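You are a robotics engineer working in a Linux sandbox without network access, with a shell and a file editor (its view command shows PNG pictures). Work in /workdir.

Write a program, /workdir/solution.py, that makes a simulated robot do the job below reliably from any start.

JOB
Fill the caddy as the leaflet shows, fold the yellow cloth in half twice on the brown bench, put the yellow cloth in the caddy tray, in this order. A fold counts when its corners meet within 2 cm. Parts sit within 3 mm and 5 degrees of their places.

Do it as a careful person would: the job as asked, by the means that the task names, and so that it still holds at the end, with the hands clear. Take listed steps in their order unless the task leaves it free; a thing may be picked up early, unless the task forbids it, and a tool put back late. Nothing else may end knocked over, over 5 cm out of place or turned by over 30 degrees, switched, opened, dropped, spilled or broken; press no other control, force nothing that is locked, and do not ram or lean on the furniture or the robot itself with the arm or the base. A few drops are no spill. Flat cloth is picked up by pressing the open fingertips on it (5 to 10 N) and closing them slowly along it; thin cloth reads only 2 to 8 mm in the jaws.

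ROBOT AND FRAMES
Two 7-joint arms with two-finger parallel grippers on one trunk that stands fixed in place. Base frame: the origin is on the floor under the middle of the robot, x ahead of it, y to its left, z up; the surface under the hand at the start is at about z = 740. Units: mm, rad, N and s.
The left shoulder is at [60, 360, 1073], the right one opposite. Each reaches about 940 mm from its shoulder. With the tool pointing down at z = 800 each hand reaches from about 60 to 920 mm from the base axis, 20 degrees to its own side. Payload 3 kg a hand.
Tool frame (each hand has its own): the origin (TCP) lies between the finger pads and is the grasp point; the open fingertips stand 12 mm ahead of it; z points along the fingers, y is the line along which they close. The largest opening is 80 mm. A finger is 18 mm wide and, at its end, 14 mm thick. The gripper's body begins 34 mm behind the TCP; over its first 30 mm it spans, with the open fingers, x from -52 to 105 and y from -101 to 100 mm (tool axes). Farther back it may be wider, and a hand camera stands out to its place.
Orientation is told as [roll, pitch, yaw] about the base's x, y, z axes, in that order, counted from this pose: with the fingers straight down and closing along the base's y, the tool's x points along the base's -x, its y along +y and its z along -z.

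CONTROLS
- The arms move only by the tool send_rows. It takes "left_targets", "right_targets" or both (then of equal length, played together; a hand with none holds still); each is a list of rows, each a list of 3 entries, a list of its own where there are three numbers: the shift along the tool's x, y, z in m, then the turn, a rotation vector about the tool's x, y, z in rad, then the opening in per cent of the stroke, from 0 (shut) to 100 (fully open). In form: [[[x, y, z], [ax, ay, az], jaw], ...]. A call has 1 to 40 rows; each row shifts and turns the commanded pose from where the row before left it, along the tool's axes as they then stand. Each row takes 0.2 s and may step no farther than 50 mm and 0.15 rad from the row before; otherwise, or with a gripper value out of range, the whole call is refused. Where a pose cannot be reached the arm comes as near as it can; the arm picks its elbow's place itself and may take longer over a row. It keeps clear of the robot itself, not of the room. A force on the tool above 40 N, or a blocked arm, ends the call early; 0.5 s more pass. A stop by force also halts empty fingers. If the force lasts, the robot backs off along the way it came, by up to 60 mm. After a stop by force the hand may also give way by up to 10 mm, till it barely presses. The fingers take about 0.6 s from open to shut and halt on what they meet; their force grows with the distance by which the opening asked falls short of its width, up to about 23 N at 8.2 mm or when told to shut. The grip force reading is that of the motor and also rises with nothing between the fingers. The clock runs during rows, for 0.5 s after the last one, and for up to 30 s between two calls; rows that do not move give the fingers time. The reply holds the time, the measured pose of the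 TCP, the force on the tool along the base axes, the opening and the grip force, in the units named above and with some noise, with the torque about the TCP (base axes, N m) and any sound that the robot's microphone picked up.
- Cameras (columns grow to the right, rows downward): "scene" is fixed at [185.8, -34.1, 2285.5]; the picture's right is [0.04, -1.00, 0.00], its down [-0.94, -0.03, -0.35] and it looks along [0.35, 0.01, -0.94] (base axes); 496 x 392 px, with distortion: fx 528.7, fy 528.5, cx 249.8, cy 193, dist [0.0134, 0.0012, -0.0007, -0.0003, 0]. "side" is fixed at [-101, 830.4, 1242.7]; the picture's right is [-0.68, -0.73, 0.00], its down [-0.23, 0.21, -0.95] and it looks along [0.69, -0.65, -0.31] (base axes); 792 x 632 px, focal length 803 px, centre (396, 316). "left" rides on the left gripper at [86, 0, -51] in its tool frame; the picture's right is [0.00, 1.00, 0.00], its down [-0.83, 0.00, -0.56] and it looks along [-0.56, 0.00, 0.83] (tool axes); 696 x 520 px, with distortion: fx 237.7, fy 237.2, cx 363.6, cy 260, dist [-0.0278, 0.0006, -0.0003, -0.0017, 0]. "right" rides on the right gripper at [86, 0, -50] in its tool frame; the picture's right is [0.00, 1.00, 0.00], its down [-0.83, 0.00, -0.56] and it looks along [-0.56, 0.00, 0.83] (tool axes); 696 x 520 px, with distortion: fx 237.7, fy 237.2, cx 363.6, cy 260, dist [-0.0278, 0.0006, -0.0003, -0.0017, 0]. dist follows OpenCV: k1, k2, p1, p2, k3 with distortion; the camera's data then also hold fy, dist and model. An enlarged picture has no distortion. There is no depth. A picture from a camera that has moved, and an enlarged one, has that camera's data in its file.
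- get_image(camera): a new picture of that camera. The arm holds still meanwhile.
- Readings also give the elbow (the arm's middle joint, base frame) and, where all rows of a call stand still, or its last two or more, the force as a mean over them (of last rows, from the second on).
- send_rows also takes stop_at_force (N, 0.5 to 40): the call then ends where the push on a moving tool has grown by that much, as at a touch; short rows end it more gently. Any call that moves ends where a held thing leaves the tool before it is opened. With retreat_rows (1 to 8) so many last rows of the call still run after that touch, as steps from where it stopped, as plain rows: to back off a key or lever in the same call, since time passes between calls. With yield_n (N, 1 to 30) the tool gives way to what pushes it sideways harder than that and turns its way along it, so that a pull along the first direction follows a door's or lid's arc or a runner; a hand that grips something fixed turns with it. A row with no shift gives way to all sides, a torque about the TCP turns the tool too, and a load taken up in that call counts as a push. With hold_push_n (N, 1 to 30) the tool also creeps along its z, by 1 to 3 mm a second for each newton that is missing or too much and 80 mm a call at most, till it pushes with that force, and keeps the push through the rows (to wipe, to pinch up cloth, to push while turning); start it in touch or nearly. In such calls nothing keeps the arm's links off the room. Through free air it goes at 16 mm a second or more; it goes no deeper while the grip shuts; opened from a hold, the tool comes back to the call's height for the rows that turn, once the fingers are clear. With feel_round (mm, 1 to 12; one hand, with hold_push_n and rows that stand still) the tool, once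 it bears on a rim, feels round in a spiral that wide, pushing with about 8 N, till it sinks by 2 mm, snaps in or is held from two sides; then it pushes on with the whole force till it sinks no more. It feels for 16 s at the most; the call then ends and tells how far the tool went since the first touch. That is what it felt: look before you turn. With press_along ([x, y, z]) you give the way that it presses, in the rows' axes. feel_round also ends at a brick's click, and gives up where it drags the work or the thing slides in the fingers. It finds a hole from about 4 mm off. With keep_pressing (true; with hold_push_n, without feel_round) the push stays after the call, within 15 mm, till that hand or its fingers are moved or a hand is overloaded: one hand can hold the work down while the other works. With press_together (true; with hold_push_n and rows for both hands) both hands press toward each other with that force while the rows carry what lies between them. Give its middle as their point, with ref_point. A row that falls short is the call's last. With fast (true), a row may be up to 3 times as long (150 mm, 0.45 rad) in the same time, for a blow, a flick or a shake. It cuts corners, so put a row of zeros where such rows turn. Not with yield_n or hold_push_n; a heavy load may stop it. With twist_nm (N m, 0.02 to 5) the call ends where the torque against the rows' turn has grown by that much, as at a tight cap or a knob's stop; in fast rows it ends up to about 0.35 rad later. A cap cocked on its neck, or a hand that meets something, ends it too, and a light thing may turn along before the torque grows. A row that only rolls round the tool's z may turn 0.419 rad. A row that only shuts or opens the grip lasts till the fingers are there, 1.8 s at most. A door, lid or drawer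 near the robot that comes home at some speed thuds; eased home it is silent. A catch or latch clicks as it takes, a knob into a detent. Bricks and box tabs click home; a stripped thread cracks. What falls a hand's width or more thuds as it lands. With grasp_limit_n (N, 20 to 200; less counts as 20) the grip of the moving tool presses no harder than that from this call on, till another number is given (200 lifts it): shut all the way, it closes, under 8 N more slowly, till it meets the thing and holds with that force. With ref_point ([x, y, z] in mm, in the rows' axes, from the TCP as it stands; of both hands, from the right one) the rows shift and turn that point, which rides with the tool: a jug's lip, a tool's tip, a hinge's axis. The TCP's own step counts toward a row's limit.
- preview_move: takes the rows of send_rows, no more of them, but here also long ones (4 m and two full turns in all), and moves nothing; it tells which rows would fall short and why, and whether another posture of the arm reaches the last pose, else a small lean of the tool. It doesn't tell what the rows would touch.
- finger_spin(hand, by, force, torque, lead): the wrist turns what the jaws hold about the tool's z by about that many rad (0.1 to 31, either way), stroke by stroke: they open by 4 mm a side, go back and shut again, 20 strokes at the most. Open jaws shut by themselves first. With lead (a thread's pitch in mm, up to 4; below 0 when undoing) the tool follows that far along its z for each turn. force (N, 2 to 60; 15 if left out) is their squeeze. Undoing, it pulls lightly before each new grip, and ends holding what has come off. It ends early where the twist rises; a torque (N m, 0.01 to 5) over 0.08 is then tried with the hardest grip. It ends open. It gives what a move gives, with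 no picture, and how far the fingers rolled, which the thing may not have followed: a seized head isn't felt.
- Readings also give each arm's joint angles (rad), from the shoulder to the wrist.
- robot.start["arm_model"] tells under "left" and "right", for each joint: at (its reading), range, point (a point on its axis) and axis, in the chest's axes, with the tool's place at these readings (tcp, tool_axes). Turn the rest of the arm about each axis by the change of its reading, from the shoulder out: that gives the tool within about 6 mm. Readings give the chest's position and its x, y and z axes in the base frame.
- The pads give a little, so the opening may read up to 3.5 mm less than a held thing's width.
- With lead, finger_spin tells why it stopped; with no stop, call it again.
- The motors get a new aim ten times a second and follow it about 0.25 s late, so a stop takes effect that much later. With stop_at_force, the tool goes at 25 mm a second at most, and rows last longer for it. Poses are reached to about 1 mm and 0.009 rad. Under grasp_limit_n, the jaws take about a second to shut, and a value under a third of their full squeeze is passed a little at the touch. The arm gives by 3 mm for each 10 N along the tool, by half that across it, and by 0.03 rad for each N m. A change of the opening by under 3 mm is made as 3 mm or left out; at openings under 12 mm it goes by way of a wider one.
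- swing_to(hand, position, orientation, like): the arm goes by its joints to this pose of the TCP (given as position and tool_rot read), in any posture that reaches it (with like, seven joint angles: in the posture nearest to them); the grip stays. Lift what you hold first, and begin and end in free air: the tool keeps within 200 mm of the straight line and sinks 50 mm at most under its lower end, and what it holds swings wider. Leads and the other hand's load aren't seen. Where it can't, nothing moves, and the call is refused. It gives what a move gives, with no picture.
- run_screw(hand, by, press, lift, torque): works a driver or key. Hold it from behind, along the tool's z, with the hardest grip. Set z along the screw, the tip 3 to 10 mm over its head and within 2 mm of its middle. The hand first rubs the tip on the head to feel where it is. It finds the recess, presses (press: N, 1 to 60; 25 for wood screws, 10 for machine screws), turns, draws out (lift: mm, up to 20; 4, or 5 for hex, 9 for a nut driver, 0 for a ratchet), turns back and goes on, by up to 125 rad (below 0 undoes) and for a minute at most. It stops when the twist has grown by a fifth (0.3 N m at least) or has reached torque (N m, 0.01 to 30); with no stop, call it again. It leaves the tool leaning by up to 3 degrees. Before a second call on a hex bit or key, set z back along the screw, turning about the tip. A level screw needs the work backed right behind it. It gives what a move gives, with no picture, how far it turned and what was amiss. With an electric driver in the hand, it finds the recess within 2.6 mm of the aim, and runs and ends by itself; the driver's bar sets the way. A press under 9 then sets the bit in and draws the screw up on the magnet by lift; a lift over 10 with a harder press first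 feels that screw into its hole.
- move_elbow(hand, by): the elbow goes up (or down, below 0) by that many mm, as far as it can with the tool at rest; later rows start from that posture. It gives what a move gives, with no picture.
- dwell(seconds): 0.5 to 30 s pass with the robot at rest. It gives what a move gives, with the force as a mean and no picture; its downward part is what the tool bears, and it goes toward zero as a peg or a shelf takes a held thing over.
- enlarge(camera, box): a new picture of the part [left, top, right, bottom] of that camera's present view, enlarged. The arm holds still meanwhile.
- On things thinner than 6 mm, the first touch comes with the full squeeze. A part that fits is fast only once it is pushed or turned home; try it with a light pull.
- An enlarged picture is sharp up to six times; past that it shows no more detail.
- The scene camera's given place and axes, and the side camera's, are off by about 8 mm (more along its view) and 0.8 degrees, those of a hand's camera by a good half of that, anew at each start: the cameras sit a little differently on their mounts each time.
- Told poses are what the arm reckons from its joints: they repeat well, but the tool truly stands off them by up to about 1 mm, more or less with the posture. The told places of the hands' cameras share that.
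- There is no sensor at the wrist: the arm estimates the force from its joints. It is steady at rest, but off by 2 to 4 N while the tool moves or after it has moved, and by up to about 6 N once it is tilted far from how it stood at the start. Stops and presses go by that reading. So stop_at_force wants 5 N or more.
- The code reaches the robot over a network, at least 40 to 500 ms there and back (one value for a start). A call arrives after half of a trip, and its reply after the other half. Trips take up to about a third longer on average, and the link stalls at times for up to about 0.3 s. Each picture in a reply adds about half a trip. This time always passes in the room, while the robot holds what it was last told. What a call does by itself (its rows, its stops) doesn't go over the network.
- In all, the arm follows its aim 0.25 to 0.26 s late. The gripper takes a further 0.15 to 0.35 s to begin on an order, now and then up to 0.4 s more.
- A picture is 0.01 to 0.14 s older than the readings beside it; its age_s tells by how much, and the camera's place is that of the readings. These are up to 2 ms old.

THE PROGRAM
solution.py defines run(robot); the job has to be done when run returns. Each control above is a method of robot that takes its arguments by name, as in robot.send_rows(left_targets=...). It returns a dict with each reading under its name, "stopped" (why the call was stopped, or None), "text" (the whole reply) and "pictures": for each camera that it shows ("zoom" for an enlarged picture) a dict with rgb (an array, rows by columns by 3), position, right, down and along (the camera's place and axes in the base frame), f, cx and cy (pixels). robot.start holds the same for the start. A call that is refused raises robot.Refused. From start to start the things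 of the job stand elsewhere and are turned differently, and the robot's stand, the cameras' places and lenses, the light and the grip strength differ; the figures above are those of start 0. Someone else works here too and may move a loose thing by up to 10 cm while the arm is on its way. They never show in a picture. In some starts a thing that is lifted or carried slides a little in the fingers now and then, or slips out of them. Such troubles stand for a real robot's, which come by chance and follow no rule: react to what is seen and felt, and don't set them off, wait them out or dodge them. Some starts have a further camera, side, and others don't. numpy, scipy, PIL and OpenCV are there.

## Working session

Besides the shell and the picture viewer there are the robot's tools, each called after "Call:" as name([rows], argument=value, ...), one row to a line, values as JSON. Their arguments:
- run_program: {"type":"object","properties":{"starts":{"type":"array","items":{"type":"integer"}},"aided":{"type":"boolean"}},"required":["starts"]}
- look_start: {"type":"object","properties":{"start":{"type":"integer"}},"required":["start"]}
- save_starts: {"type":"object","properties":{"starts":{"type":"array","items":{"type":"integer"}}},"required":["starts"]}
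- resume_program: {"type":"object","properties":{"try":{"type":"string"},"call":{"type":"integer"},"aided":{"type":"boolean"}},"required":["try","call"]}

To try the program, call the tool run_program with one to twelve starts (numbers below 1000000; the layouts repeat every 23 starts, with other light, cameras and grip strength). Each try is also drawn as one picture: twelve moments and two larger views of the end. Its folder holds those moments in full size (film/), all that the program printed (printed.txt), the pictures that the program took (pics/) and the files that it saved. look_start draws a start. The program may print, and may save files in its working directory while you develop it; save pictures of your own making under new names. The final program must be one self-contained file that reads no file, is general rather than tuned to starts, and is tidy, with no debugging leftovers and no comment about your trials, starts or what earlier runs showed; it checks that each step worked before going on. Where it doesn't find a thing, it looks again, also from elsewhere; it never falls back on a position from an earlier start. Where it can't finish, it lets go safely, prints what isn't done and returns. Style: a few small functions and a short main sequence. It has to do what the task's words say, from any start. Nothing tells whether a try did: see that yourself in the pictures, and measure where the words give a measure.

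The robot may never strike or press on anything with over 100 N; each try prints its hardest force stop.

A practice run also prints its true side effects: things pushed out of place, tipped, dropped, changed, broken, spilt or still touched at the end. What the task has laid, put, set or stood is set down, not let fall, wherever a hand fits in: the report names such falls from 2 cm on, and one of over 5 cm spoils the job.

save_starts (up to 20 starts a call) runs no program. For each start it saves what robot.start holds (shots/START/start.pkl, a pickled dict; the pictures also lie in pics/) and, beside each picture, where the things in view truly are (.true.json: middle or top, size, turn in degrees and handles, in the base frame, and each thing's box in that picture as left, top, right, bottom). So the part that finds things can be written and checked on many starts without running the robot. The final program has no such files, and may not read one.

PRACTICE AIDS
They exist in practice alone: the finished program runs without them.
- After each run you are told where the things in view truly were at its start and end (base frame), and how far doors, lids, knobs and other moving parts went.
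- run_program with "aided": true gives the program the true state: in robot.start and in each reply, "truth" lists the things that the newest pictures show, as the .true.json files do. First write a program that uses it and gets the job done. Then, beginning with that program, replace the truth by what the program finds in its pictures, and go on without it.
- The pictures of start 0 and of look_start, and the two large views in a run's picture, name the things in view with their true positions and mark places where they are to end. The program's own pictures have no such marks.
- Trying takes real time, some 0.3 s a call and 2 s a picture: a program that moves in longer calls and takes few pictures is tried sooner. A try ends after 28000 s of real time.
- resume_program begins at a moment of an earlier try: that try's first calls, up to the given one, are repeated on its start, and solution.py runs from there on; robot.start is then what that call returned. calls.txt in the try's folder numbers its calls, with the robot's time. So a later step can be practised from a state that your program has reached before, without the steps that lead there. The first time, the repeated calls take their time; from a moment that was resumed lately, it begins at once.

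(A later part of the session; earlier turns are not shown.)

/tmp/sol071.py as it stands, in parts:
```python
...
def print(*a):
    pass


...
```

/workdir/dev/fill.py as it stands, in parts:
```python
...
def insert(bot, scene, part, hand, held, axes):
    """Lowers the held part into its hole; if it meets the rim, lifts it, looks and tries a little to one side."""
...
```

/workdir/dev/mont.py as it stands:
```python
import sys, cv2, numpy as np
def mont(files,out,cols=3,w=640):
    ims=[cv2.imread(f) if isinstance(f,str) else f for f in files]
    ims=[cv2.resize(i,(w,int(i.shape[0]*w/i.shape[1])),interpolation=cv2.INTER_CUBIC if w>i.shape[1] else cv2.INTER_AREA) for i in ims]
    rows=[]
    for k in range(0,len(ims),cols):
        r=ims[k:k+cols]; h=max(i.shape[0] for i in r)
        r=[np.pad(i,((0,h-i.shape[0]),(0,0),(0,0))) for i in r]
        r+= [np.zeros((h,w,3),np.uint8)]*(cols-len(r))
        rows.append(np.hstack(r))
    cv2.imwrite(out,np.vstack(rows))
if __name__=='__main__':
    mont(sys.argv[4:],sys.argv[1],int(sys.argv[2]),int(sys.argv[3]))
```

View /workdir/dev/m.png

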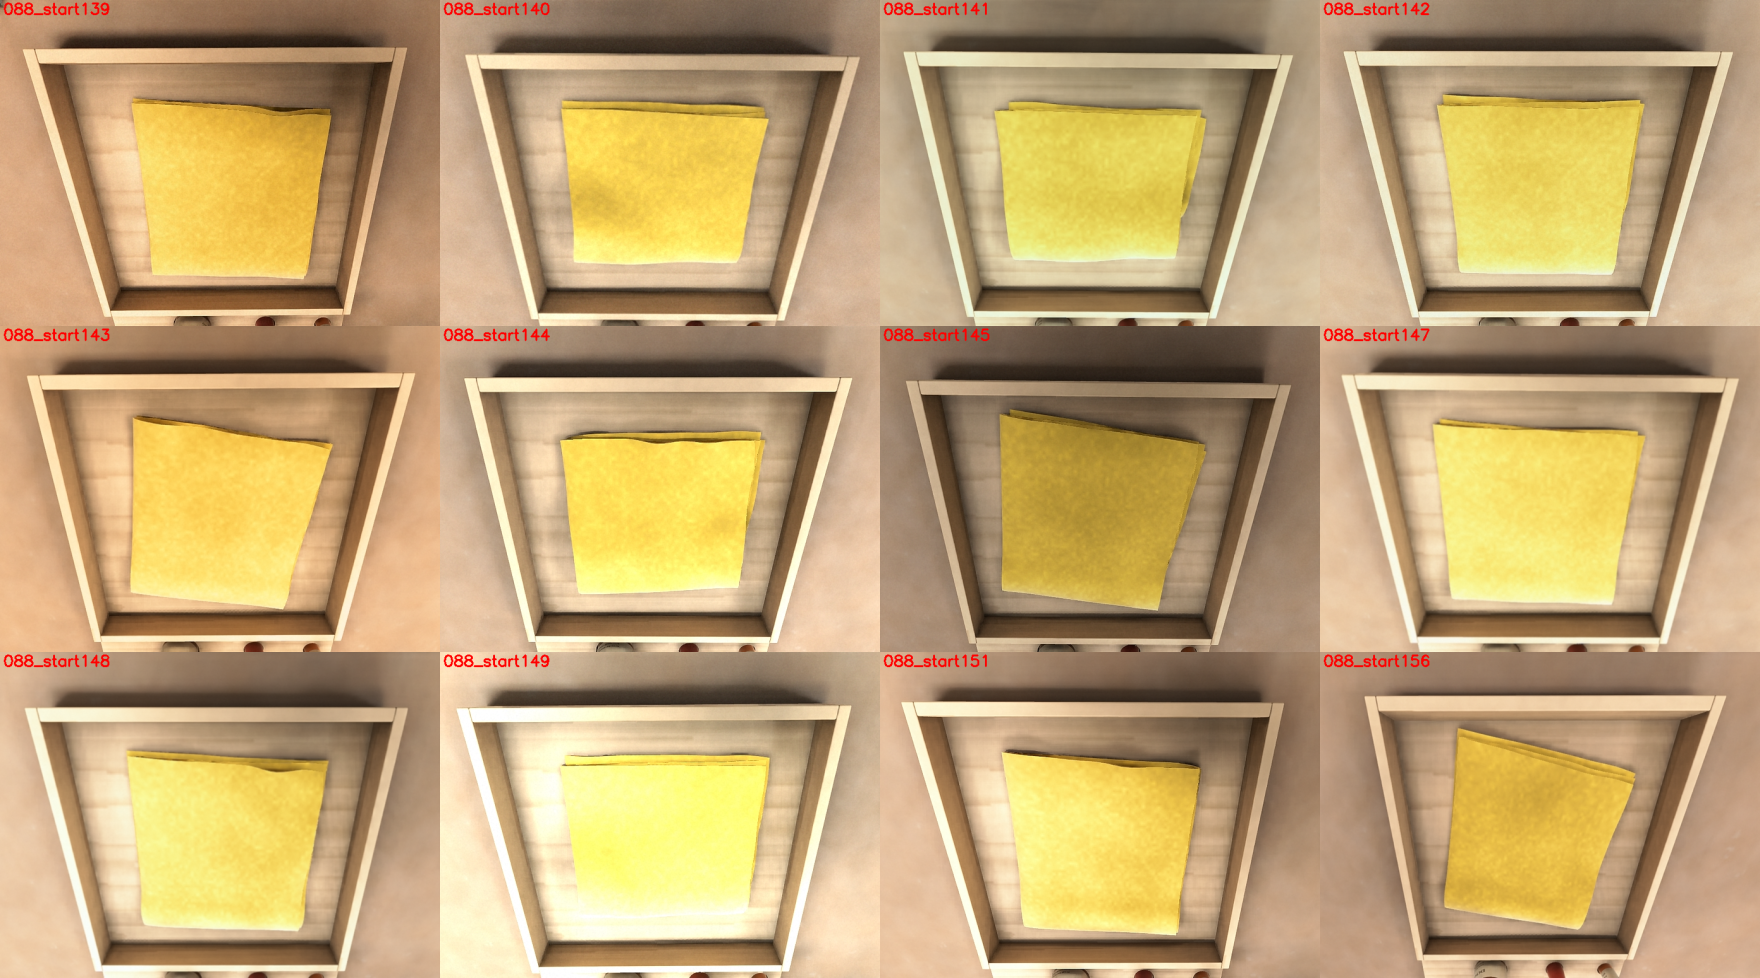

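View /workdir/runs/088_start141/film.png

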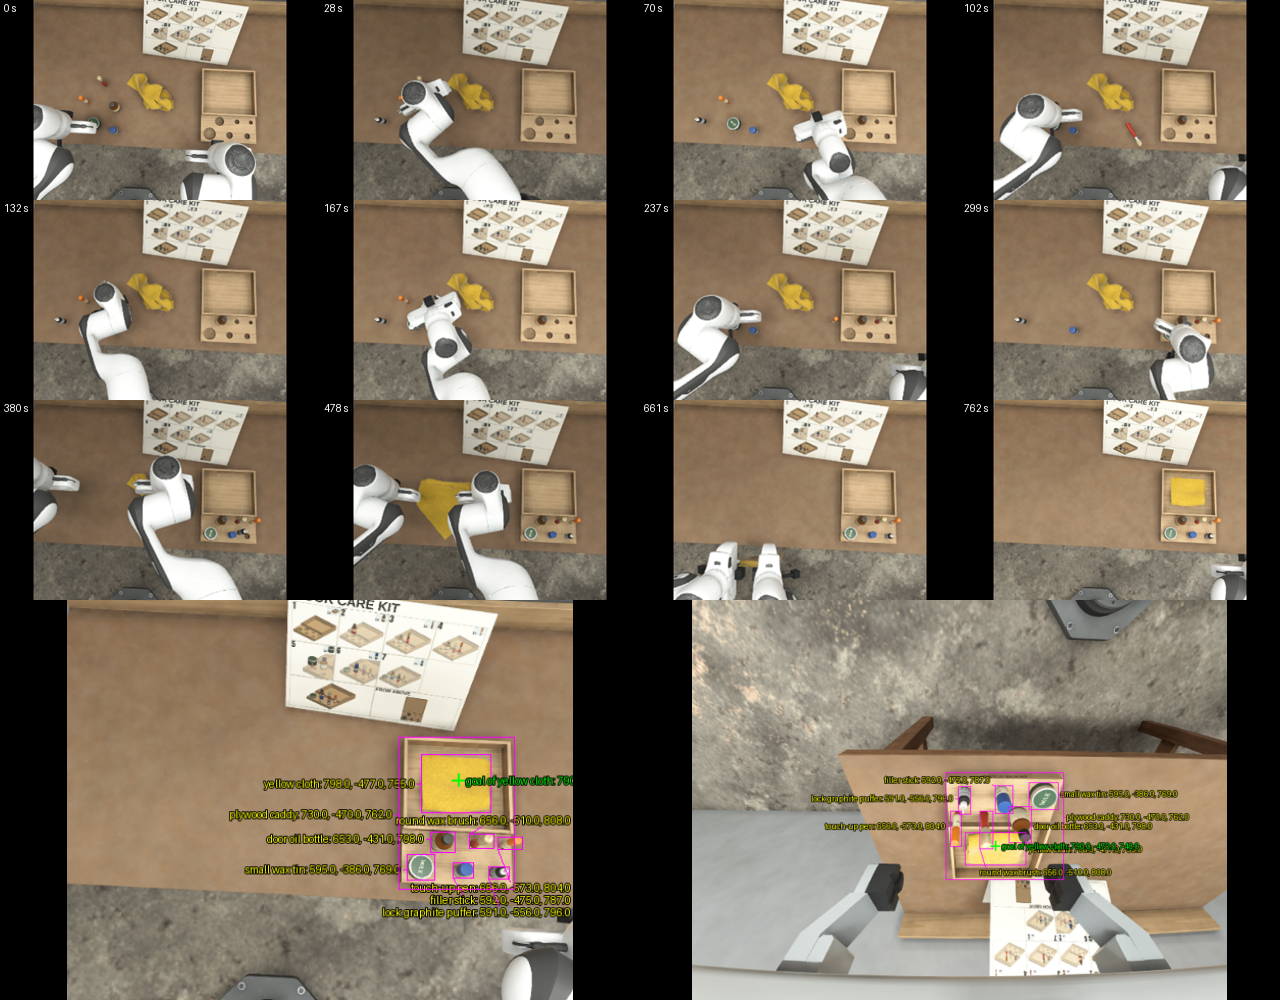

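```bash
cd /workdir && cat dev/pv.py; head -5 runs/088_start149/calls.txt | cut -c1-250; grep -n -i "stop" runs/088_start142/calls.txt | grep -v stop_at_force | cut -c1-250 | head; ls runs/088_start141/pics/*.png | tail -30; sed -n 1560,1903p solution.py
```

```text
"""montage of a clean run's pictures: pv.py cols width run:calls"""
import sys,glob,cv2,json,numpy as np
sys.path.insert(0,'/workdir/dev')
from mont import mont
def pic(run,c):
    f=glob.glob(f'/workdir/runs/{run}/pics/{int(c):03d}_*.png')[0]
    p=json.load(open(f[:-3]+'json')); p['rgb']=cv2.imread(f)[...,::-1].copy(); return p
if __name__=='__main__':
    ims=[]
    for a in sys.argv[3:]:
        run,cs=a.split(':')
        for c in cs.split(','):
            im=pic(run,c)['rgb'][...,::-1].copy(); cv2.putText(im,f"{run.split('_')[1]} c{c}",(5,22),0,.8,(0,0,255),2); ims.append(im)
    mont(ims,'/workdir/dev/m.png',int(sys.argv[1]),int(sys.argv[2]))
1 2.2 s send_rows
2 2.3 s get_image
3 2.4 s get_image
4 6.1 s send_rows
5 6.2 s get_image
runs/088_start141/pics/364_left.png
runs/088_start141/pics/365_right.png
runs/088_start141/pics/368_left.png
runs/088_start141/pics/369_zoom.png
runs/088_start141/pics/372_left.png
runs/088_start141/pics/378_left.png
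runs/088_start141/pics/379_zoom.png
runs/088_start141/pics/382_right.png
runs/088_start141/pics/394_left.png
runs/088_start141/pics/395_right.png
runs/088_start141/pics/403_left.png
runs/088_start141/pics/404_zoom.png
runs/088_start141/pics/406_left.png
runs/088_start141/pics/412_left.png
runs/088_start141/pics/413_zoom.png
runs/088_start141/pics/416_left.png
runs/088_start141/pics/421_left.png
runs/088_start141/pics/422_zoom.png
runs/088_start141/pics/425_right.png
runs/088_start141/pics/437_left.png
runs/088_start141/pics/438_right.png
runs/088_start141/pics/445_left.png
runs/088_start141/pics/446_zoom.png
runs/088_start141/pics/448_zoom.png
runs/088_start141/pics/450_left.png
runs/088_start141/pics/457_left.png
runs/088_start141/pics/458_zoom.png
runs/088_start141/pics/461_right.png
runs/088_start141/pics/473_zoom.png
runs/088_start141/pics/475_zoom.png


# ---------------------------------------------------------------- opening the cloth out

def tip_pairs(cloth, held, doubt):
    """Pairs of tips by which to lift the cloth, the most promising first; doubt shuffles them.

    A heap is best taken by its two ends, anything wider by the free corners of a long edge, away from where it was last held."""
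    heap, pairs = cloth.area < 0.33 * SIZE ** 2, []
    for (a, a_free), (b, b_free) in permutations(cloth.tips(), 2):
        heading, length = heading_of(a, b), norm(a - b)
        beside = (cloth.points - a) @ ahead(heading)
        outside = min((beside > 0).mean(), (beside < 0).mean())
        again = sum(min((norm(p[:2] - place[:2]) for place, _ in held.values()), default=100) < 75 for p in (a, b))
        merit = (length + 0.5 * norm(vec(a, b) - cloth.middle).sum()) / SIZE + 0.25 * (a_free + b_free) - 0.3 * again * cloth.area / SIZE ** 2
        if abs(heading) < 1.85 and length > 170 and (heap or length < SIZE + 25):
            pairs.append((merit - 0.3 * (again > 1) - 0.05 * abs(heading) - (0 if heap else 3 * outside) + CHANCE.normal(0, 0.04 * doubt), a, b))
    pairs.sort(key=lambda p: -p[0])
    return [tips for merit, *tips in pairs[:5] if merit > pairs[0][0] - 0.4]


def opening_holds(scene, cloth, pairs, held, doubt):
    """Holds near the pairs of tips. Where an edge is too short, a hem is turned in: the hand that last felt more cloth grips beside it."""
    thick = [h for h in held if held[h][1] > max(gap for _, gap in held.values()) - 0.5]
    for tips in pairs:
        heading, length = heading_of(*tips), norm(tips[0] - tips[1])
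        hem = np.clip(min(SIZE - length - 3, (length - 185) / max(len(thick), 1)), 0, 60) * (cloth.area > 0.6 * SIZE ** 2 and abs(heading) < 0.6)
        aims = [tip - SIDE[h] * ahead(heading + np.pi / 2) * hem * (h in thick) + CHANCE.uniform(0, 5 * min(doubt, 4)) * unit(cloth.middle - tip)
                for h, tip in zip(HANDS, tips)]
        choices = [stances(h, scene, cloth.spots_near(h, aim_at, heading, scene.front)) for h, aim_at in zip(HANDS, aims)]
        for grips in islice(pairings(choices), 0, 20, 6):
            yield Hold(grips, scene.lane(70, length) + 315 * UP)


def spread(bot, scene, cloth, hold):
    """Lifts the cloth with both hands, stretches it, and draws it over the bench's front edge.

    Returns {hand: (where it let go, the thickness that it held)}."""
    follow(bot, hold.approach)
    pinch(bot, scene, cloth, hold.grips)
    follow(bot, hold.lift, step=35)
    hold.stretch(bot)
    front, late, end, stroke = (scene.lane(x, hold.span + 15) + z * UP for x, z in ((-80, 315), (158, 40), (245, 10), (285, 7)))
    follow(bot, [hold.pose(front)] * 4, step=24)
    follow(bot, [hold.pose(front - 168 * UP), hold.pose(late, 0.12), hold.pose(end, 0.25)], within=40, step=24)
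    held = {h: (hold.side(h, end + [25, 0, 0]), bot.gap(h)) for h in HANDS}
    bot.both({h: [(None, None, 26)] for h in HANDS})
    bot.both(paths([hold.pose(stroke, 0.25, 26)]), step=14)
    come_off(bot, scene, HANDS)
    return held


def drag_out(bot, scene, hand):
    """Lifts the cloth with the one hand that holds it, and lays it out along the bench; returns where it let go."""
    withdraw(bot, other(hand))
    stations = [at(bot.pos(hand), max(bot.pos(hand)[2], BENCH + 330)), scene.lane(90) + [0, -150, 400], scene.lane(130) + [0, 215, 30]]
    poses = [{hand: (*within_reach(hand, place, aim(bearing(hand, place), 0.35)), 0)} for place in stations]
    follow(bot, [{hand: raised(bot, 120)[hand]}] + poses, step=30)
    bot.grip(hand, 80)
    come_off(bot, scene, [hand])
    return {hand: (bot.pos(hand), 0)}


def shake_out(bot, scene, cloth, places):
    """Takes the cloth with one hand, at the first of the places that it reaches, and lays it anew."""
    for place, hand in product(places, HANDS):
        spots = cloth.spots_near(hand, place, bearing(hand, place) + SIDE[hand] * 0.8, scene.front)
        for _, grip, _ in stances(hand, scene, spots)[:12:6]:
            approach = [{other(hand): parked(other(hand)), **standing({hand: grip}, z, PINCH)} for z in (170, 140, 0)]
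            if bot.reaches(paths(approach)):
                follow(bot, approach[:2])
                pinch(bot, scene, cloth, {hand: grip})
                return drag_out(bot, scene, hand)
    raise Trouble("the cloth is out of reach")


def open_out(bot, scene, cloth, held, doubt):
    """One step toward a flat cloth; doubt counts the steps that have not helped. Returns where the hands let go."""
    if cloth.level > BENCH:
        return shake_out(bot, scene, cloth, [cloth.middle])
    unwind(bot)
    pairs = [] if cloth.area < 0.4 * SIZE ** 2 and doubt % 3 == 2 else tip_pairs(cloth, held, doubt)
    hold = next((hold for hold in opening_holds(scene, cloth, pairs, held, doubt) if bot.reaches(hold.way)), None)
    if hold:
        return spread(bot, scene, cloth, hold)
    last = np.mean([cloth.middle] + [place for place, _ in held.values()], 0)
    tips = sorted(cloth.tips(), key=lambda tip: -norm(tip[0] - last) - CHANCE.uniform(0, 60) - 40 * tip[1])
    return shake_out(bot, scene, cloth, [tip for tip, _ in tips] + [cloth.middle])


# ---------------------------------------------------------------- folding and stowing

ELBOW_OUT = [-0.3, 0.7, 0.6, 2.4, -2.4, 0.7, 1.0]


def slide(bot, cloth, poses):
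    """Presses the fingertips lightly on the cloth at the first of the poses, and slides it along the others."""
    def lifted(pose, height):
        return {h: (position + height * UP, axes, opening) for h, (position, axes, opening) in pose.items()}

    follow(bot, [lifted(poses[0], 140)] * 2)
    check_unmoved(bot, "left", cloth)
    follow(bot, [lifted(poses[0], 11)] * 2, step=30)
    rows = bot.rows(paths([lifted(pose, 11) for pose in poses[1:]]), 9, 0.09)
    rest = [[[0, 0, 0], [0, 0, 0], poses[0]["left"][2] / 0.8]]
    bot.play({h: 12 * rest + rows[h] + 2 * rest for h in rows}, hold_push_n=9)
    bot.both(paths([lifted(poses[-1], 120)]))


def steer(bot, cloth, way):
    """Slides the folded cloth with the open left hand through [(place, yaw), ...]; returns the last place."""
    slide(bot, cloth, [{"left": tool_at(at(place, BENCH), aim(yaw), 80)} for place, yaw in way])
    return way[-1][0]


def turn_round(bot, scene, cloth):
    """Turns the doubled cloth by a right angle, so that its open side is on the left; returns where it then lies."""
    heading, square_on = heading_of(*cloth.corners()[:2]), -np.pi / 2 - 0.035
    return steer(bot, cloth, [(cloth.middle, heading), (scene.lane(180, 200), heading), (scene.lane(180, 200), square_on),
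                              (scene.lane(175, 137), square_on)])


def turn_about(bot, scene, cloth):
    """Turns the twice folded cloth till its open side overhangs the bench's front; returns where it then lies."""
    heading, square_on = heading_of(*cloth.corners()[:2]) - np.pi / 2, 0.05
    return steer(bot, cloth, [(cloth.middle, heading), (scene.lane(130, 200), heading), (scene.lane(130, 200), square_on),
                              (scene.lane(72 - overhang_for(cloth), 137), square_on)])


def is_doubled(cloth):
    return norm(np.subtract(*cloth.corners()[:2])) < 0.75 * SIZE


def overhang_for(cloth):
    """How far the cloth is to stand out over the bench's front: the thicker it is, the less it droops."""
    return np.interp(cloth.area / SIZE ** 2, (0.3, 0.45, 0.55, 0.7), (22, 18, 18, 17))


def slide_out(bot, scene, cloth):
    """Slides the cloth till its near edge overhangs the bench's front; returns where it then lies.

    A single layer that already hangs over is drawn back instead, as its droop hides how far."""
    near = cloth.corners()[:2]
    heading = heading_of(*near)
    if is_doubled(cloth):
        return steer(bot, cloth, [(near.mean(0) + 60 * ahead(heading), heading), (scene.lane(60 - overhang_for(cloth), 137), 0)])
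    outward = (norm(near[0] - near[1]) / 2 - 16) * vec(1, -1)[:, None]
    overhang = overhang_for(cloth) if cloth.rim[:, 0].min() > scene.front - 9 else -25
    ends = (near.mean(0) + 42 * ahead(heading), heading), (scene.lane(42 - overhang), 0)
    slide(bot, cloth, [{h: tool_at(at(point, BENCH), cloth_axes(h, yaw, 0.17)) for h, point in zip(HANDS, middle + outward * ahead(yaw + np.pi / 2))}
                       for middle, yaw in ends])
    return scene.lane(130)


def overhangs(scene, cloth):
    """Whether the cloth's near edge is ready to be taken from the front; a single layer droops, and shows less of its overhang."""
    left, right = cloth.corners()[:2]
    least = 10 if is_doubled(cloth) else 6
    return all(least < scene.front - x < overhang_for(cloth) + 7 for x in (left[0], right[0])) and right[1] > scene.caddy[1] + 205


def clipping(points, height, lean, opening=0.0):
    """Poses of hands that lean back, with the tips of their lower fingers this high over the points {hand: point}."""
    ys = [point[1] for point in points.values()]
    tilts = {h: (0.15 * (np.ptp(ys) < 150) - SIDE[h] * np.mean(ys) / 1200) * (len(points) > 1) for h in points}
    axes = {h: cloth_axes(h, 0, tilts[h], lean) for h in points}
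    shift = opening / 2 * vec(np.cos(lean), 0, np.sin(lean))
    return {h: (at(point, BENCH + height) + shift - 12 * axes[h][:, 2], axes[h], opening) for h, point in points.items()}


def shifted(points, x, outward=0.0):
    return {h: point + [x, SIDE[h] * outward, 0] for h, point in points.items()}


def clip(bot, cloth, points, leans):
    """Takes an edge that overhangs the bench by its faces, hand by hand: the lower finger lifts it, the upper one closes on it.

    Returns the lean, out of those given, that the arms allow."""
    for hand, (position, axes, _) in list(clipping(shifted(points, -60), 150, leans[0], 64).items())[::-1]:
        bot.swing(hand, position + [0, 50 * SIDE[hand], 0], axes, ELBOW_OUT)
    check_unmoved(bot, "right", cloth)
    ways = {lean: [clipping(shifted(points, x), -30, lean, 64) for x in (-55, -6)] for lean in leans}
    lean = next((lean for lean in leans if bot.reaches(paths(ways[lean]))), None)
    if lean is None:
        raise Trouble("the edge of the cloth is out of reach")
    follow(bot, ways[lean][:1] * 2)
    follow(bot, ways[lean][1:] * 2, step=15)
    for hand in points:
        follow(bot, [{hand: clipping(points, 3, lean, 54)[hand]}] * 2, step=10)
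        follow(bot, [{hand: clipping(points, 3, lean, opening)[hand]} for opening in (44, 34, 24, 15, 7, 0, 0, 0)])
    return lean


def unclip(bot, points, height, lean):
    follow(bot, [clipping(points, height, lean, 28)] * 4)
    follow(bot, [clipping(shifted(points, -50), height - 4, lean - 0.2, 28)], within=30, step=10)
    follow(bot, [clipping(shifted(points, -60, 20), 150, 0.4, 28)])


def fold(bot, scene, cloth):
    """Lifts the cloth by its overhanging end, draws the other end onto the bench, and lays the first back on it.

    Returns where it then lies."""
    doubled, corners = is_doubled(cloth), cloth.corners()[:2]
    along, inset = unit(cloth.corners()[[3, 2]] - corners), vec((0, -16, 0), (0, 32 if doubled else 13, 0))
    depth = (scene.front - 3 - corners[:, :1]) / along[:, :1]
    clips = dict(zip(HANDS, corners + depth * along + inset))
    lean = clip(bot, cloth, clips, (0.7, 0.6, 0.5))
    if min(map(bot.gap, HANDS)) < (2.4 if doubled else 1.0):
        unclip(bot, clips, 3, lean)
        raise Trouble("a layer was left out")
    follow(bot, [clipping(clips, 40, lean), clipping(shifted(clips, -20), 200, 0.4), clipping(shifted(clips, -67), 290, 0.3)]
           + [clipping(shifted(clips, -67), 200, 0.3)] * 3, step=20, spin=0.1)
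    follow(bot, [clipping(shifted(clips, 163), 90, 0.4), clipping(shifted(clips, 282 if doubled else 298), 47, 0.5)], within=25, step=18)
    follow(bot, [clipping(shifted(clips, 185), 138, 0.17)] * 2, within=25, step=14, spin=0.08)
    under = vec(*[Outline(bot.look(h), clips[h], reach=125).corners()[k] for k, h in enumerate(HANDS)])
    if norm(under - corners - [40, 0, 0]).max() > 55:
        under = corners + [40, 0, 0]
    fall_back = vec(21, 1, 0) if doubled else vec((24, 1.5, 0), (18, 5, 0))
    left, right = under + (inset + fall_back) @ turn(heading_of(*under) * UP).T
    goal = {"left": right + min(norm(left - right), norm(clips["left"] - clips["right"]) + 4) * unit(left - right), "right": right}
    follow(bot, [clipping(shifted(goal, 70), 90, 0.5), clipping(shifted(goal, 20), 45, lean)] + [clipping(goal, 18, lean)] * 2, step=12, spin=0.08)
    unclip(bot, goal, 18, lean)
    return under.mean(0) + [80, 0, 0]


def into_tray(scene, y, z, lean, opening=0.0):
    """The right hand's pose, turned to face left and tilted as far as its reach needs, with the tip of its lower finger over the tray."""
    tip = scene.tray + [26, y, z]
    tilt = np.clip((12 - spare_reach("right", tip, turn([lean, 0, 0]) @ aim(np.pi))) / 235, 0, 0.4)
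    axes = turn([lean * (1 - tilt), 0, 0]) @ aim(np.pi, -tilt)
    return {"right": (tip + tilt * vec(-30, 0, 12) - axes @ vec(0, opening / 2, 12), axes, opening)}


def stow(bot, scene, cloth):
    """Takes all layers of the folded cloth beside its open corner, and draws it over the tray's left wall."""
    point = {"right": vec(scene.front - 3, cloth.corners()[1, 1] + 47, BENCH)}
    withdraw(bot, "left")
    lean = clip(bot, cloth, point, (0.8, 0.7, 0.6))
    if bot.gap("right") < 3.6:
        unclip(bot, point, 3, lean)
        raise Trouble("a layer was left out")
    follow(bot, [clipping(point, 40, lean), clipping(shifted(point, 40), 210, 0.1)] + [into_tray(scene, 190, 205, 0.1)] * 4, step=18, spin=0.11)
    way = (190, 150, 0.1), (130, 115, 0.15), (70, 78, 0.2), (-5, 36, 0.25), (-50, 17, 0.25), (-50, 17, 0.25)
    follow(bot, [into_tray(scene, *place) for place in way], step=12)
    follow(bot, [into_tray(scene, -50, 17, 0.25, 22)] * 4)
    follow(bot, [into_tray(scene, *place, 22) for place in ((-74, 30, 0.25), (-85, 60, 0.25), (-85, 180, 0.1))], step=10)
    return scene.lane(160)


def corners_meet(bot, cloth):
    """Looks closely at the open corner of the twice folded cloth, on the bench or in the tray."""
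    hand, k, offset, yaw, limit = ("left", 0, (30, -30, 140), -0.8, 17.5) if cloth.level == BENCH else ("right", 2, (25, 35, 165), 1.57, 14.5)
    corner = cloth.corners()[k]
    follow(bot, [{hand: (*within_reach(hand, corner + offset, aim(yaw)), 80)}] * 2, within=np.inf)
    apart = stagger(bot.look(hand, corner + 0.15 * (cloth.middle - corner) + square(45, 45)), cloth, k)
    return apart < limit


def recover(bot, scene):
    """Lays down whatever cloth a hand still holds; returns where it let go."""
    for hand in HANDS:
        if holds_cloth(bot, hand):
            try:
                return drag_out(bot, scene, hand)
            except Trouble as trouble:
                print("Trying again:", trouble)
    return {}


WHOLE, HALF = (SIZE - 24, SIZE + 24), (SIZE / 2 - 24, SIZE / 2 + 18)
HEAPED, OPENED, DOUBLED, QUARTERED, TURNED = range(5)


def is_stowed(bot, scene, cloth):
    """Whether the cloth lies inside the tray, still folded."""
    return scene.over_tray(cloth.rim, 6).all() and 0.18 < cloth.area / SIZE ** 2 < 0.31 and corners_meet(bot, cloth)


def next_step(bot, scene, cloth, stage, tries):
    """What is to be done next with a cloth at this stage; it is opened out unless it looks as it then should."""
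    if cloth.level > BENCH:
        return None if stage == TURNED and is_stowed(bot, scene, cloth) else open_out
    if tries > 5:
        return open_out
    if stage == DOUBLED and cloth.oblong(WHOLE, HALF):
        return turn_round
    if stage == OPENED and cloth.lies_open(drooping=tries > 0) or stage == DOUBLED and cloth.oblong(HALF, WHOLE):
        return fold if tries > 0 and overhangs(scene, cloth) else slide_out
    if stage == QUARTERED and cloth.oblong(HALF, HALF) and corners_meet(bot, cloth):
        return turn_about
    if stage == TURNED and cloth.oblong(HALF, HALF):
        return stow if overhangs(scene, cloth) else slide_out
    return open_out


def fold_and_stow(bot, scene):
    """Opens the cloth out, folds it twice and puts it in the tray; looks after each step, and starts over where one has failed."""
    stage, tries, near, held, best, doubt, in_tray, last = HEAPED, 0, scene.cloth, {}, 0, 0, False, np.zeros(3)
    for _ in range(70):
        cloth, near = in_tray and see_tray(bot, scene) or see_cloth(bot, scene, near), scene.lane(160)
        cloth.steady, last = norm(cloth.middle - last) < 1.5, cloth.middle
        try:
            step = next_step(bot, scene, cloth, stage, tries)
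            tries, in_tray = tries + 1, step == stow or cloth.level > BENCH
            if step is None:
                return
            if step == open_out:
                stage, tries = OPENED, 0
                best, doubt = (cloth.area, 0) if cloth.area > 1.06 * best else (0.95 * best, doubt + 1)
                held = open_out(bot, scene, cloth, held, doubt)
            else:
                near = step(bot, scene, cloth)
            if step in (fold, turn_about):
                stage, tries, held, best = stage + 1, 0, {}, 0
        except Trouble as trouble:
            print("Trying again:", trouble)
            held = recover(bot, scene) or held
    raise Trouble("the cloth is not folded")


# ---------------------------------------------------------------- the job

def clear_hands(bot):
    """Sets down whatever is still held and takes both hands away from the bench."""
    try:
        let_go(bot)
        for hand in HANDS:
            withdraw(bot, hand)
    except Trouble as trouble:
        print("The hands are not parked:", trouble)


def run(robot):
    bot, scene = Bot(robot), Scene()
    try:
        calibrate_cameras(bot, scene, survey(bot, scene))
        find_front(bot, scene)
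        fill_caddy(bot, scene)
        fold_and_stow(bot, scene)
    except Trouble as trouble:
        undone = [f"the {part.name} is not in the caddy" for part in scene.loose] + ["the cloth is not folded and in the tray"]
        print(f"Giving up: {trouble}. Not done:", "; ".join(undone))
    clear_hands(bot)
```

```bash
cd /workdir && for s in 140 144 149 142; do echo $s; ls runs/088_start$s/pics/*.png | tail -9 | xargs -n1 basename | tr '\n' ' '; echo; done; python - <<'E'
import glob,sys,cv2
sys.path.insert(0,'dev')
from mont import mont
ims=[]
for s in (140,141,144,149):
    fs=sorted(glob.glob(f'runs/088_start{s}/pics/*_zoom.png'))[-5:]
    for f in (fs[0],fs[2],fs[3],fs[4]):
        im=cv2.imread(f); cv2.putText(im,f"{s} {f.split('/')[-1]}",(5,22),0,.8,(0,0,255),2); ims.append(im)
mont(ims,'dev/m.png',4,480)
E
```

```text
140
469_left.png 470_zoom.png 472_zoom.png 474_left.png 481_left.png 482_zoom.png 485_right.png 496_zoom.png 498_zoom.png 
144
619_left.png 620_zoom.png 622_zoom.png 624_left.png 630_left.png 631_zoom.png 634_right.png 646_zoom.png 648_zoom.png 
149
456_left.png 457_zoom.png 460_zoom.png 462_left.png 468_left.png 469_zoom.png 472_right.png 484_zoom.png 486_zoom.png 
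142
451_left.png 452_zoom.png 454_zoom.png 456_left.png 462_left.png 463_zoom.png 466_right.png 478_zoom.png 480_zoom.png 
```

View /workdir/dev/m.png

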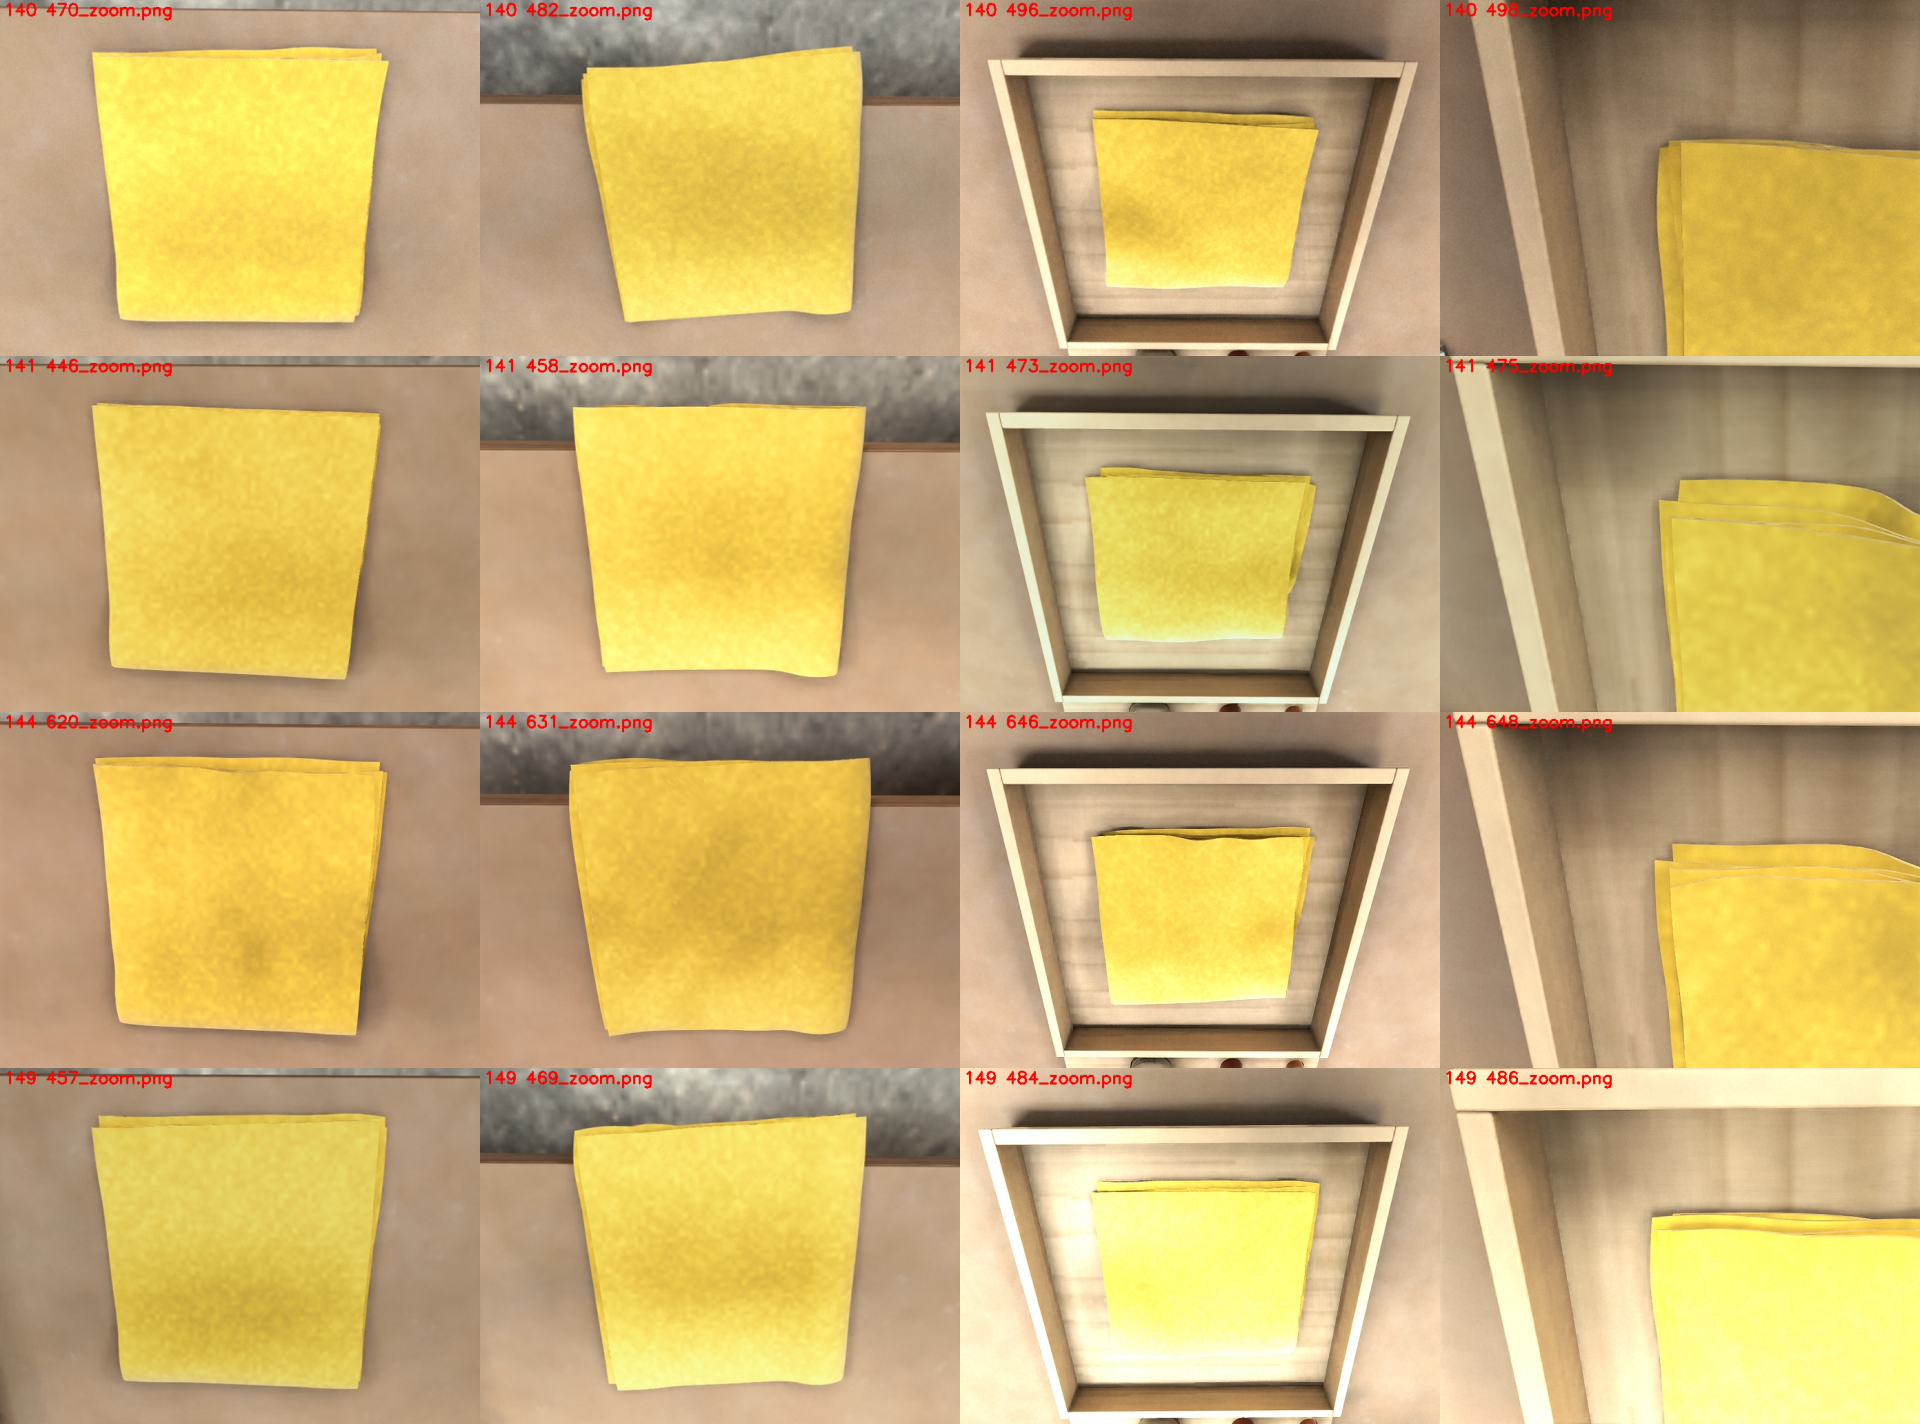

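```bash
cd /workdir && cat runs/088_start142/printed.txt; awk '{print $4}' runs/088_start142/calls.txt | sort | uniq -c; grep -v -E "s (send_rows|get_image|enlarge|preview_move|swing_to)$" runs/088_start142/calls.txt | head; ls runs/088_start149/film; ls runs/088_start149/pics/*.png | xargs -n1 basename | sed 's/.png//' | tr '\n' ' '; echo; echo; ls runs/088_start142/pics/*.png | xargs -n1 basename | sed 's/.png//' | tr '\n' ' '
```

```text
Trying again: the cloth slipped out
Trying again: the cloth slipped out
     42 enlarge
     80 get_image
     27 preview_move
    277 send_rows
      8 swing_to
00_0s.png
01_32s.png
02_61s.png
03_103s.png
04_136s.png
05_196s.png
06_246s.png
07_344s.png
08_432s.png
09_600s.png
10_709s.png
11_816s.png
000_left 000_right 000_scene 000_side 002_left 003_right 006_left 007_right 009_left 010_right 013_left 014_right 016_left 017_right 020_left 024_left 027_zoom 029_zoom 037_zoom 038_left 046_left 050_left 052_zoom 054_zoom 061_zoom 072_right 074_zoom 076_zoom 083_zoom 084_right 092_right 096_left 098_zoom 100_zoom 106_zoom 117_right 119_zoom 121_zoom 127_zoom 128_right 136_right 142_left 144_zoom 146_zoom 154_zoom 155_left 161_zoom 162_left 170_left 173_left 175_zoom 178_zoom 185_zoom 186_left 193_left 197_left 199_zoom 201_zoom 207_zoom 217_right 219_zoom 221_zoom 226_zoom 227_right 235_right 240_left 241_zoom 244_left 259_left 262_left 263_right 266_left 267_zoom 274_left 288_left 290_left 291_right 295_left 296_zoom 299_left 311_left 312_right 316_left 317_zoom 320_left 328_left 330_left 332_left 333_zoom 336_left 348_left 350_left 351_right 355_left 356_zoom 360_left 372_left 374_left 375_right 378_left 379_zoom 381_left 388_left 389_zoom 392_right 404_left 405_right 413_left 414_zoom 416_left 423_left 424_zoom 426_left 431_left 432_zoom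 435_right 447_left 448_right 456_left 457_zoom 460_zoom 462_left 468_left 469_zoom 472_right 484_zoom 486_zoom 

000_left 000_right 000_scene 000_side 002_left 003_right 006_left 007_right 010_left 011_right 013_left 014_right 017_left 018_right 020_left 024_left 027_zoom 029_zoom 035_zoom 047_right 049_zoom 052_zoom 058_zoom 059_right 067_right 071_right 073_zoom 076_zoom 082_zoom 083_right 091_right 095_right 097_zoom 099_zoom 107_zoom 108_right 116_right 122_right 124_zoom 127_zoom 133_zoom 134_right 142_right 145_left 147_zoom 150_zoom 155_zoom 166_right 168_zoom 170_zoom 176_zoom 177_right 184_right 188_right 190_zoom 192_zoom 198_zoom 199_right 206_right 211_left 212_zoom 215_left 229_left 230_right 234_left 235_zoom 238_left 252_left 253_right 256_left 257_zoom 260_left 272_right 275_left 276_zoom 279_left 291_left 293_left 294_zoom 297_left 311_left 312_right 315_left 316_zoom 319_left 327_left 329_left 330_zoom 333_left 346_left 348_left 349_right 352_left 353_zoom 356_left 368_left 370_left 371_right 374_left 376_zoom 378_left 384_left 385_zoom 388_right 400_left 401_right 409_left 410_zoom 412_left 418_left 419_zoom 421_left 426_left 427_zoom 431_right 442_left 443_right 451_left 452_zoom 454_zoom 456_left 462_left 463_zoom 466_right 478_zoom 480_zoom 
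```

View /workdir/runs/088_start149/film.png

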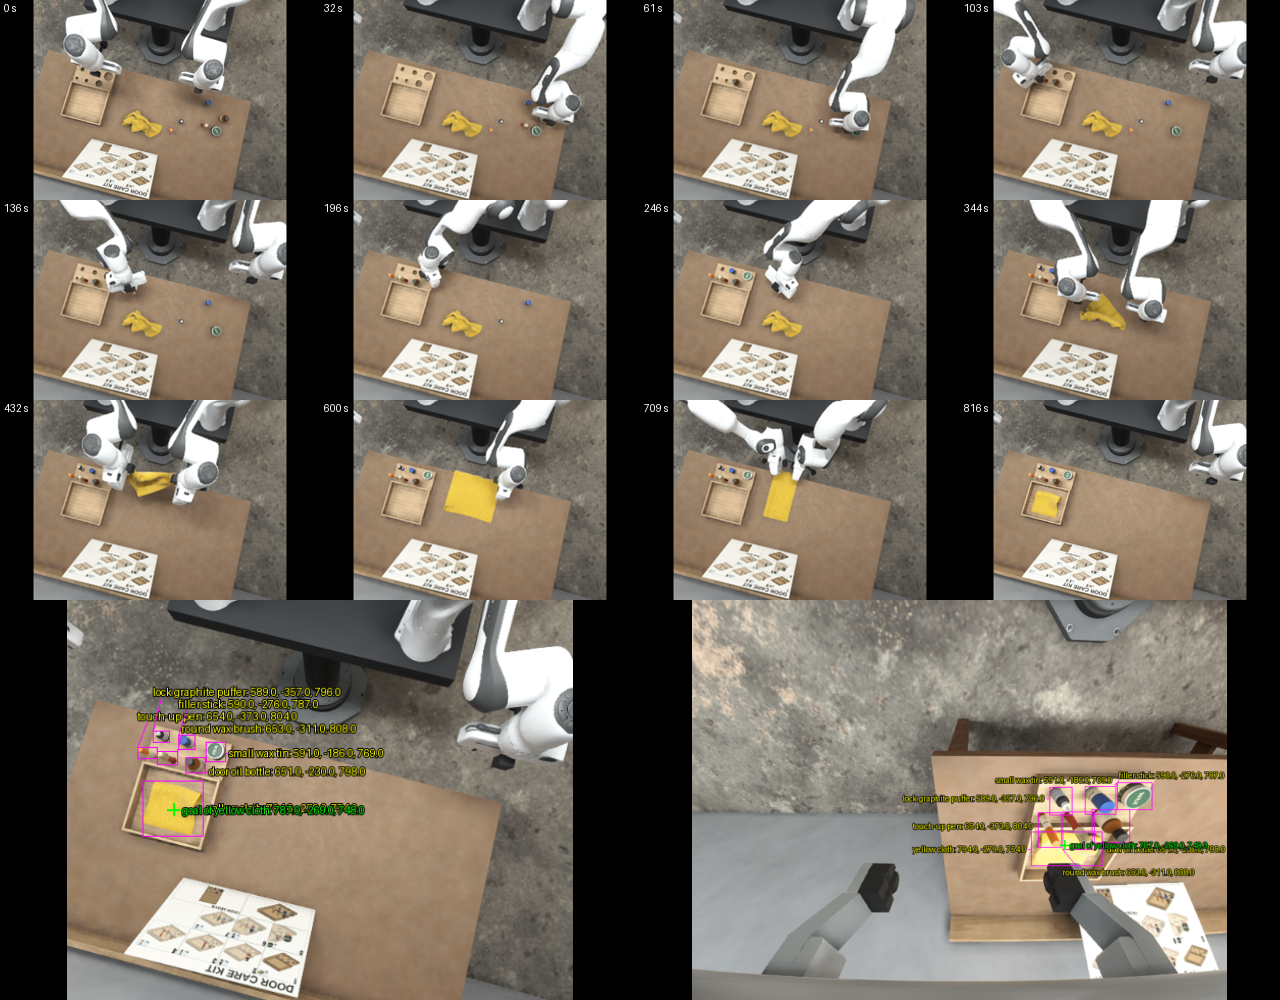

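View /workdir/runs/088_start142/film.png

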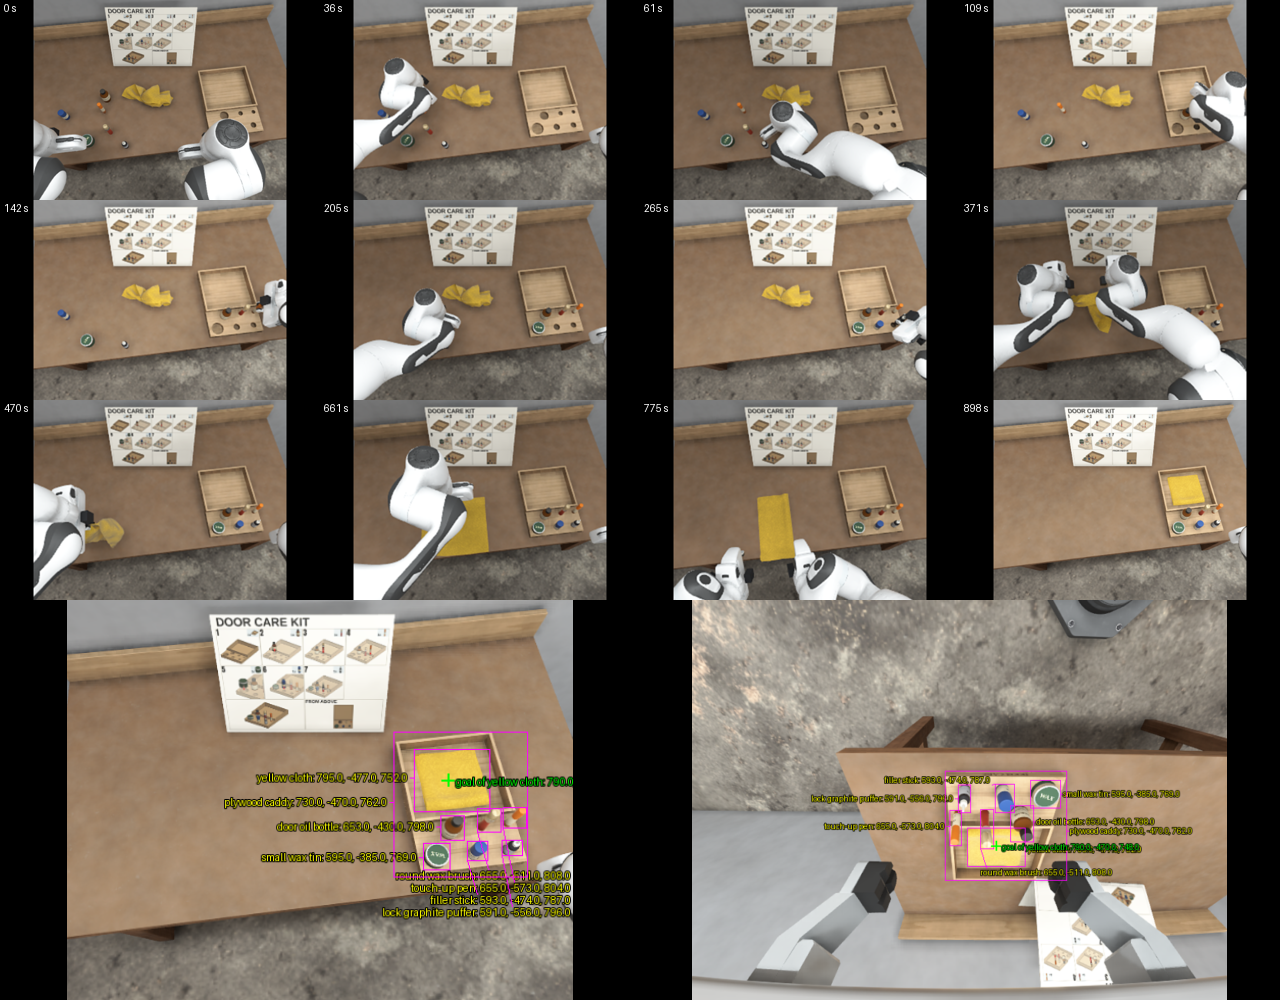

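```bash
cd /workdir && python - <<'E'
import glob,cv2,numpy as np,sys
sys.path.insert(0,'dev')
from mont import mont
fs=sorted(glob.glob('runs/088_start149/film/*.png'))
ims=[cv2.imread(f) for f in fs]
print(ims[0].shape)
s=ims[0].shape[1]/253
x0,x1,y0,y1=[int(v*s) for v in (24,80,112,132)]
ref=cv2.cvtColor(ims[1],cv2.COLOR_BGR2GRAY)[y0:y1,x0:x1].astype(np.float32)
for f,im in zip(fs,ims):
    g=cv2.cvtColor(im,cv2.COLOR_BGR2GRAY)[y0:y1,x0:x1].astype(np.float32)
    w=np.eye(2,3,dtype=np.float32)
    try:
        cc,w=cv2.findTransformECC(ref,g,w,cv2.MOTION_TRANSLATION)
        print(f.split('/')[-1],round(cc,3),w[:,2].round(2))
    except Exception as e: print(f,'x')
E
python dev/pv.py 4 480 088_start149:127,128,136,154,155,161,162,170,185,186,193,226
```

```text
(400, 640, 3)
00_0s.png 0.999 [0.   0.05]
01_32s.png 1.0 [ 0. -0.]
02_61s.png 1.0 [0.   0.01]
03_103s.png 1.0 [ 0.02 -0.02]
04_136s.png 1.0 [ 0.   -0.01]
05_196s.png 1.0 [ 0.05 -0.01]
06_246s.png 1.0 [ 0.02 -0.01]
07_344s.png 1.0 [-0.02 -0.01]
08_432s.png 1.0 [ 0.03 -0.02]
09_600s.png 1.0 [ 0.04 -0.02]
10_709s.png 1.0 [ 0.   -0.03]
11_816s.png 0.999 [0.05 0.04]
```

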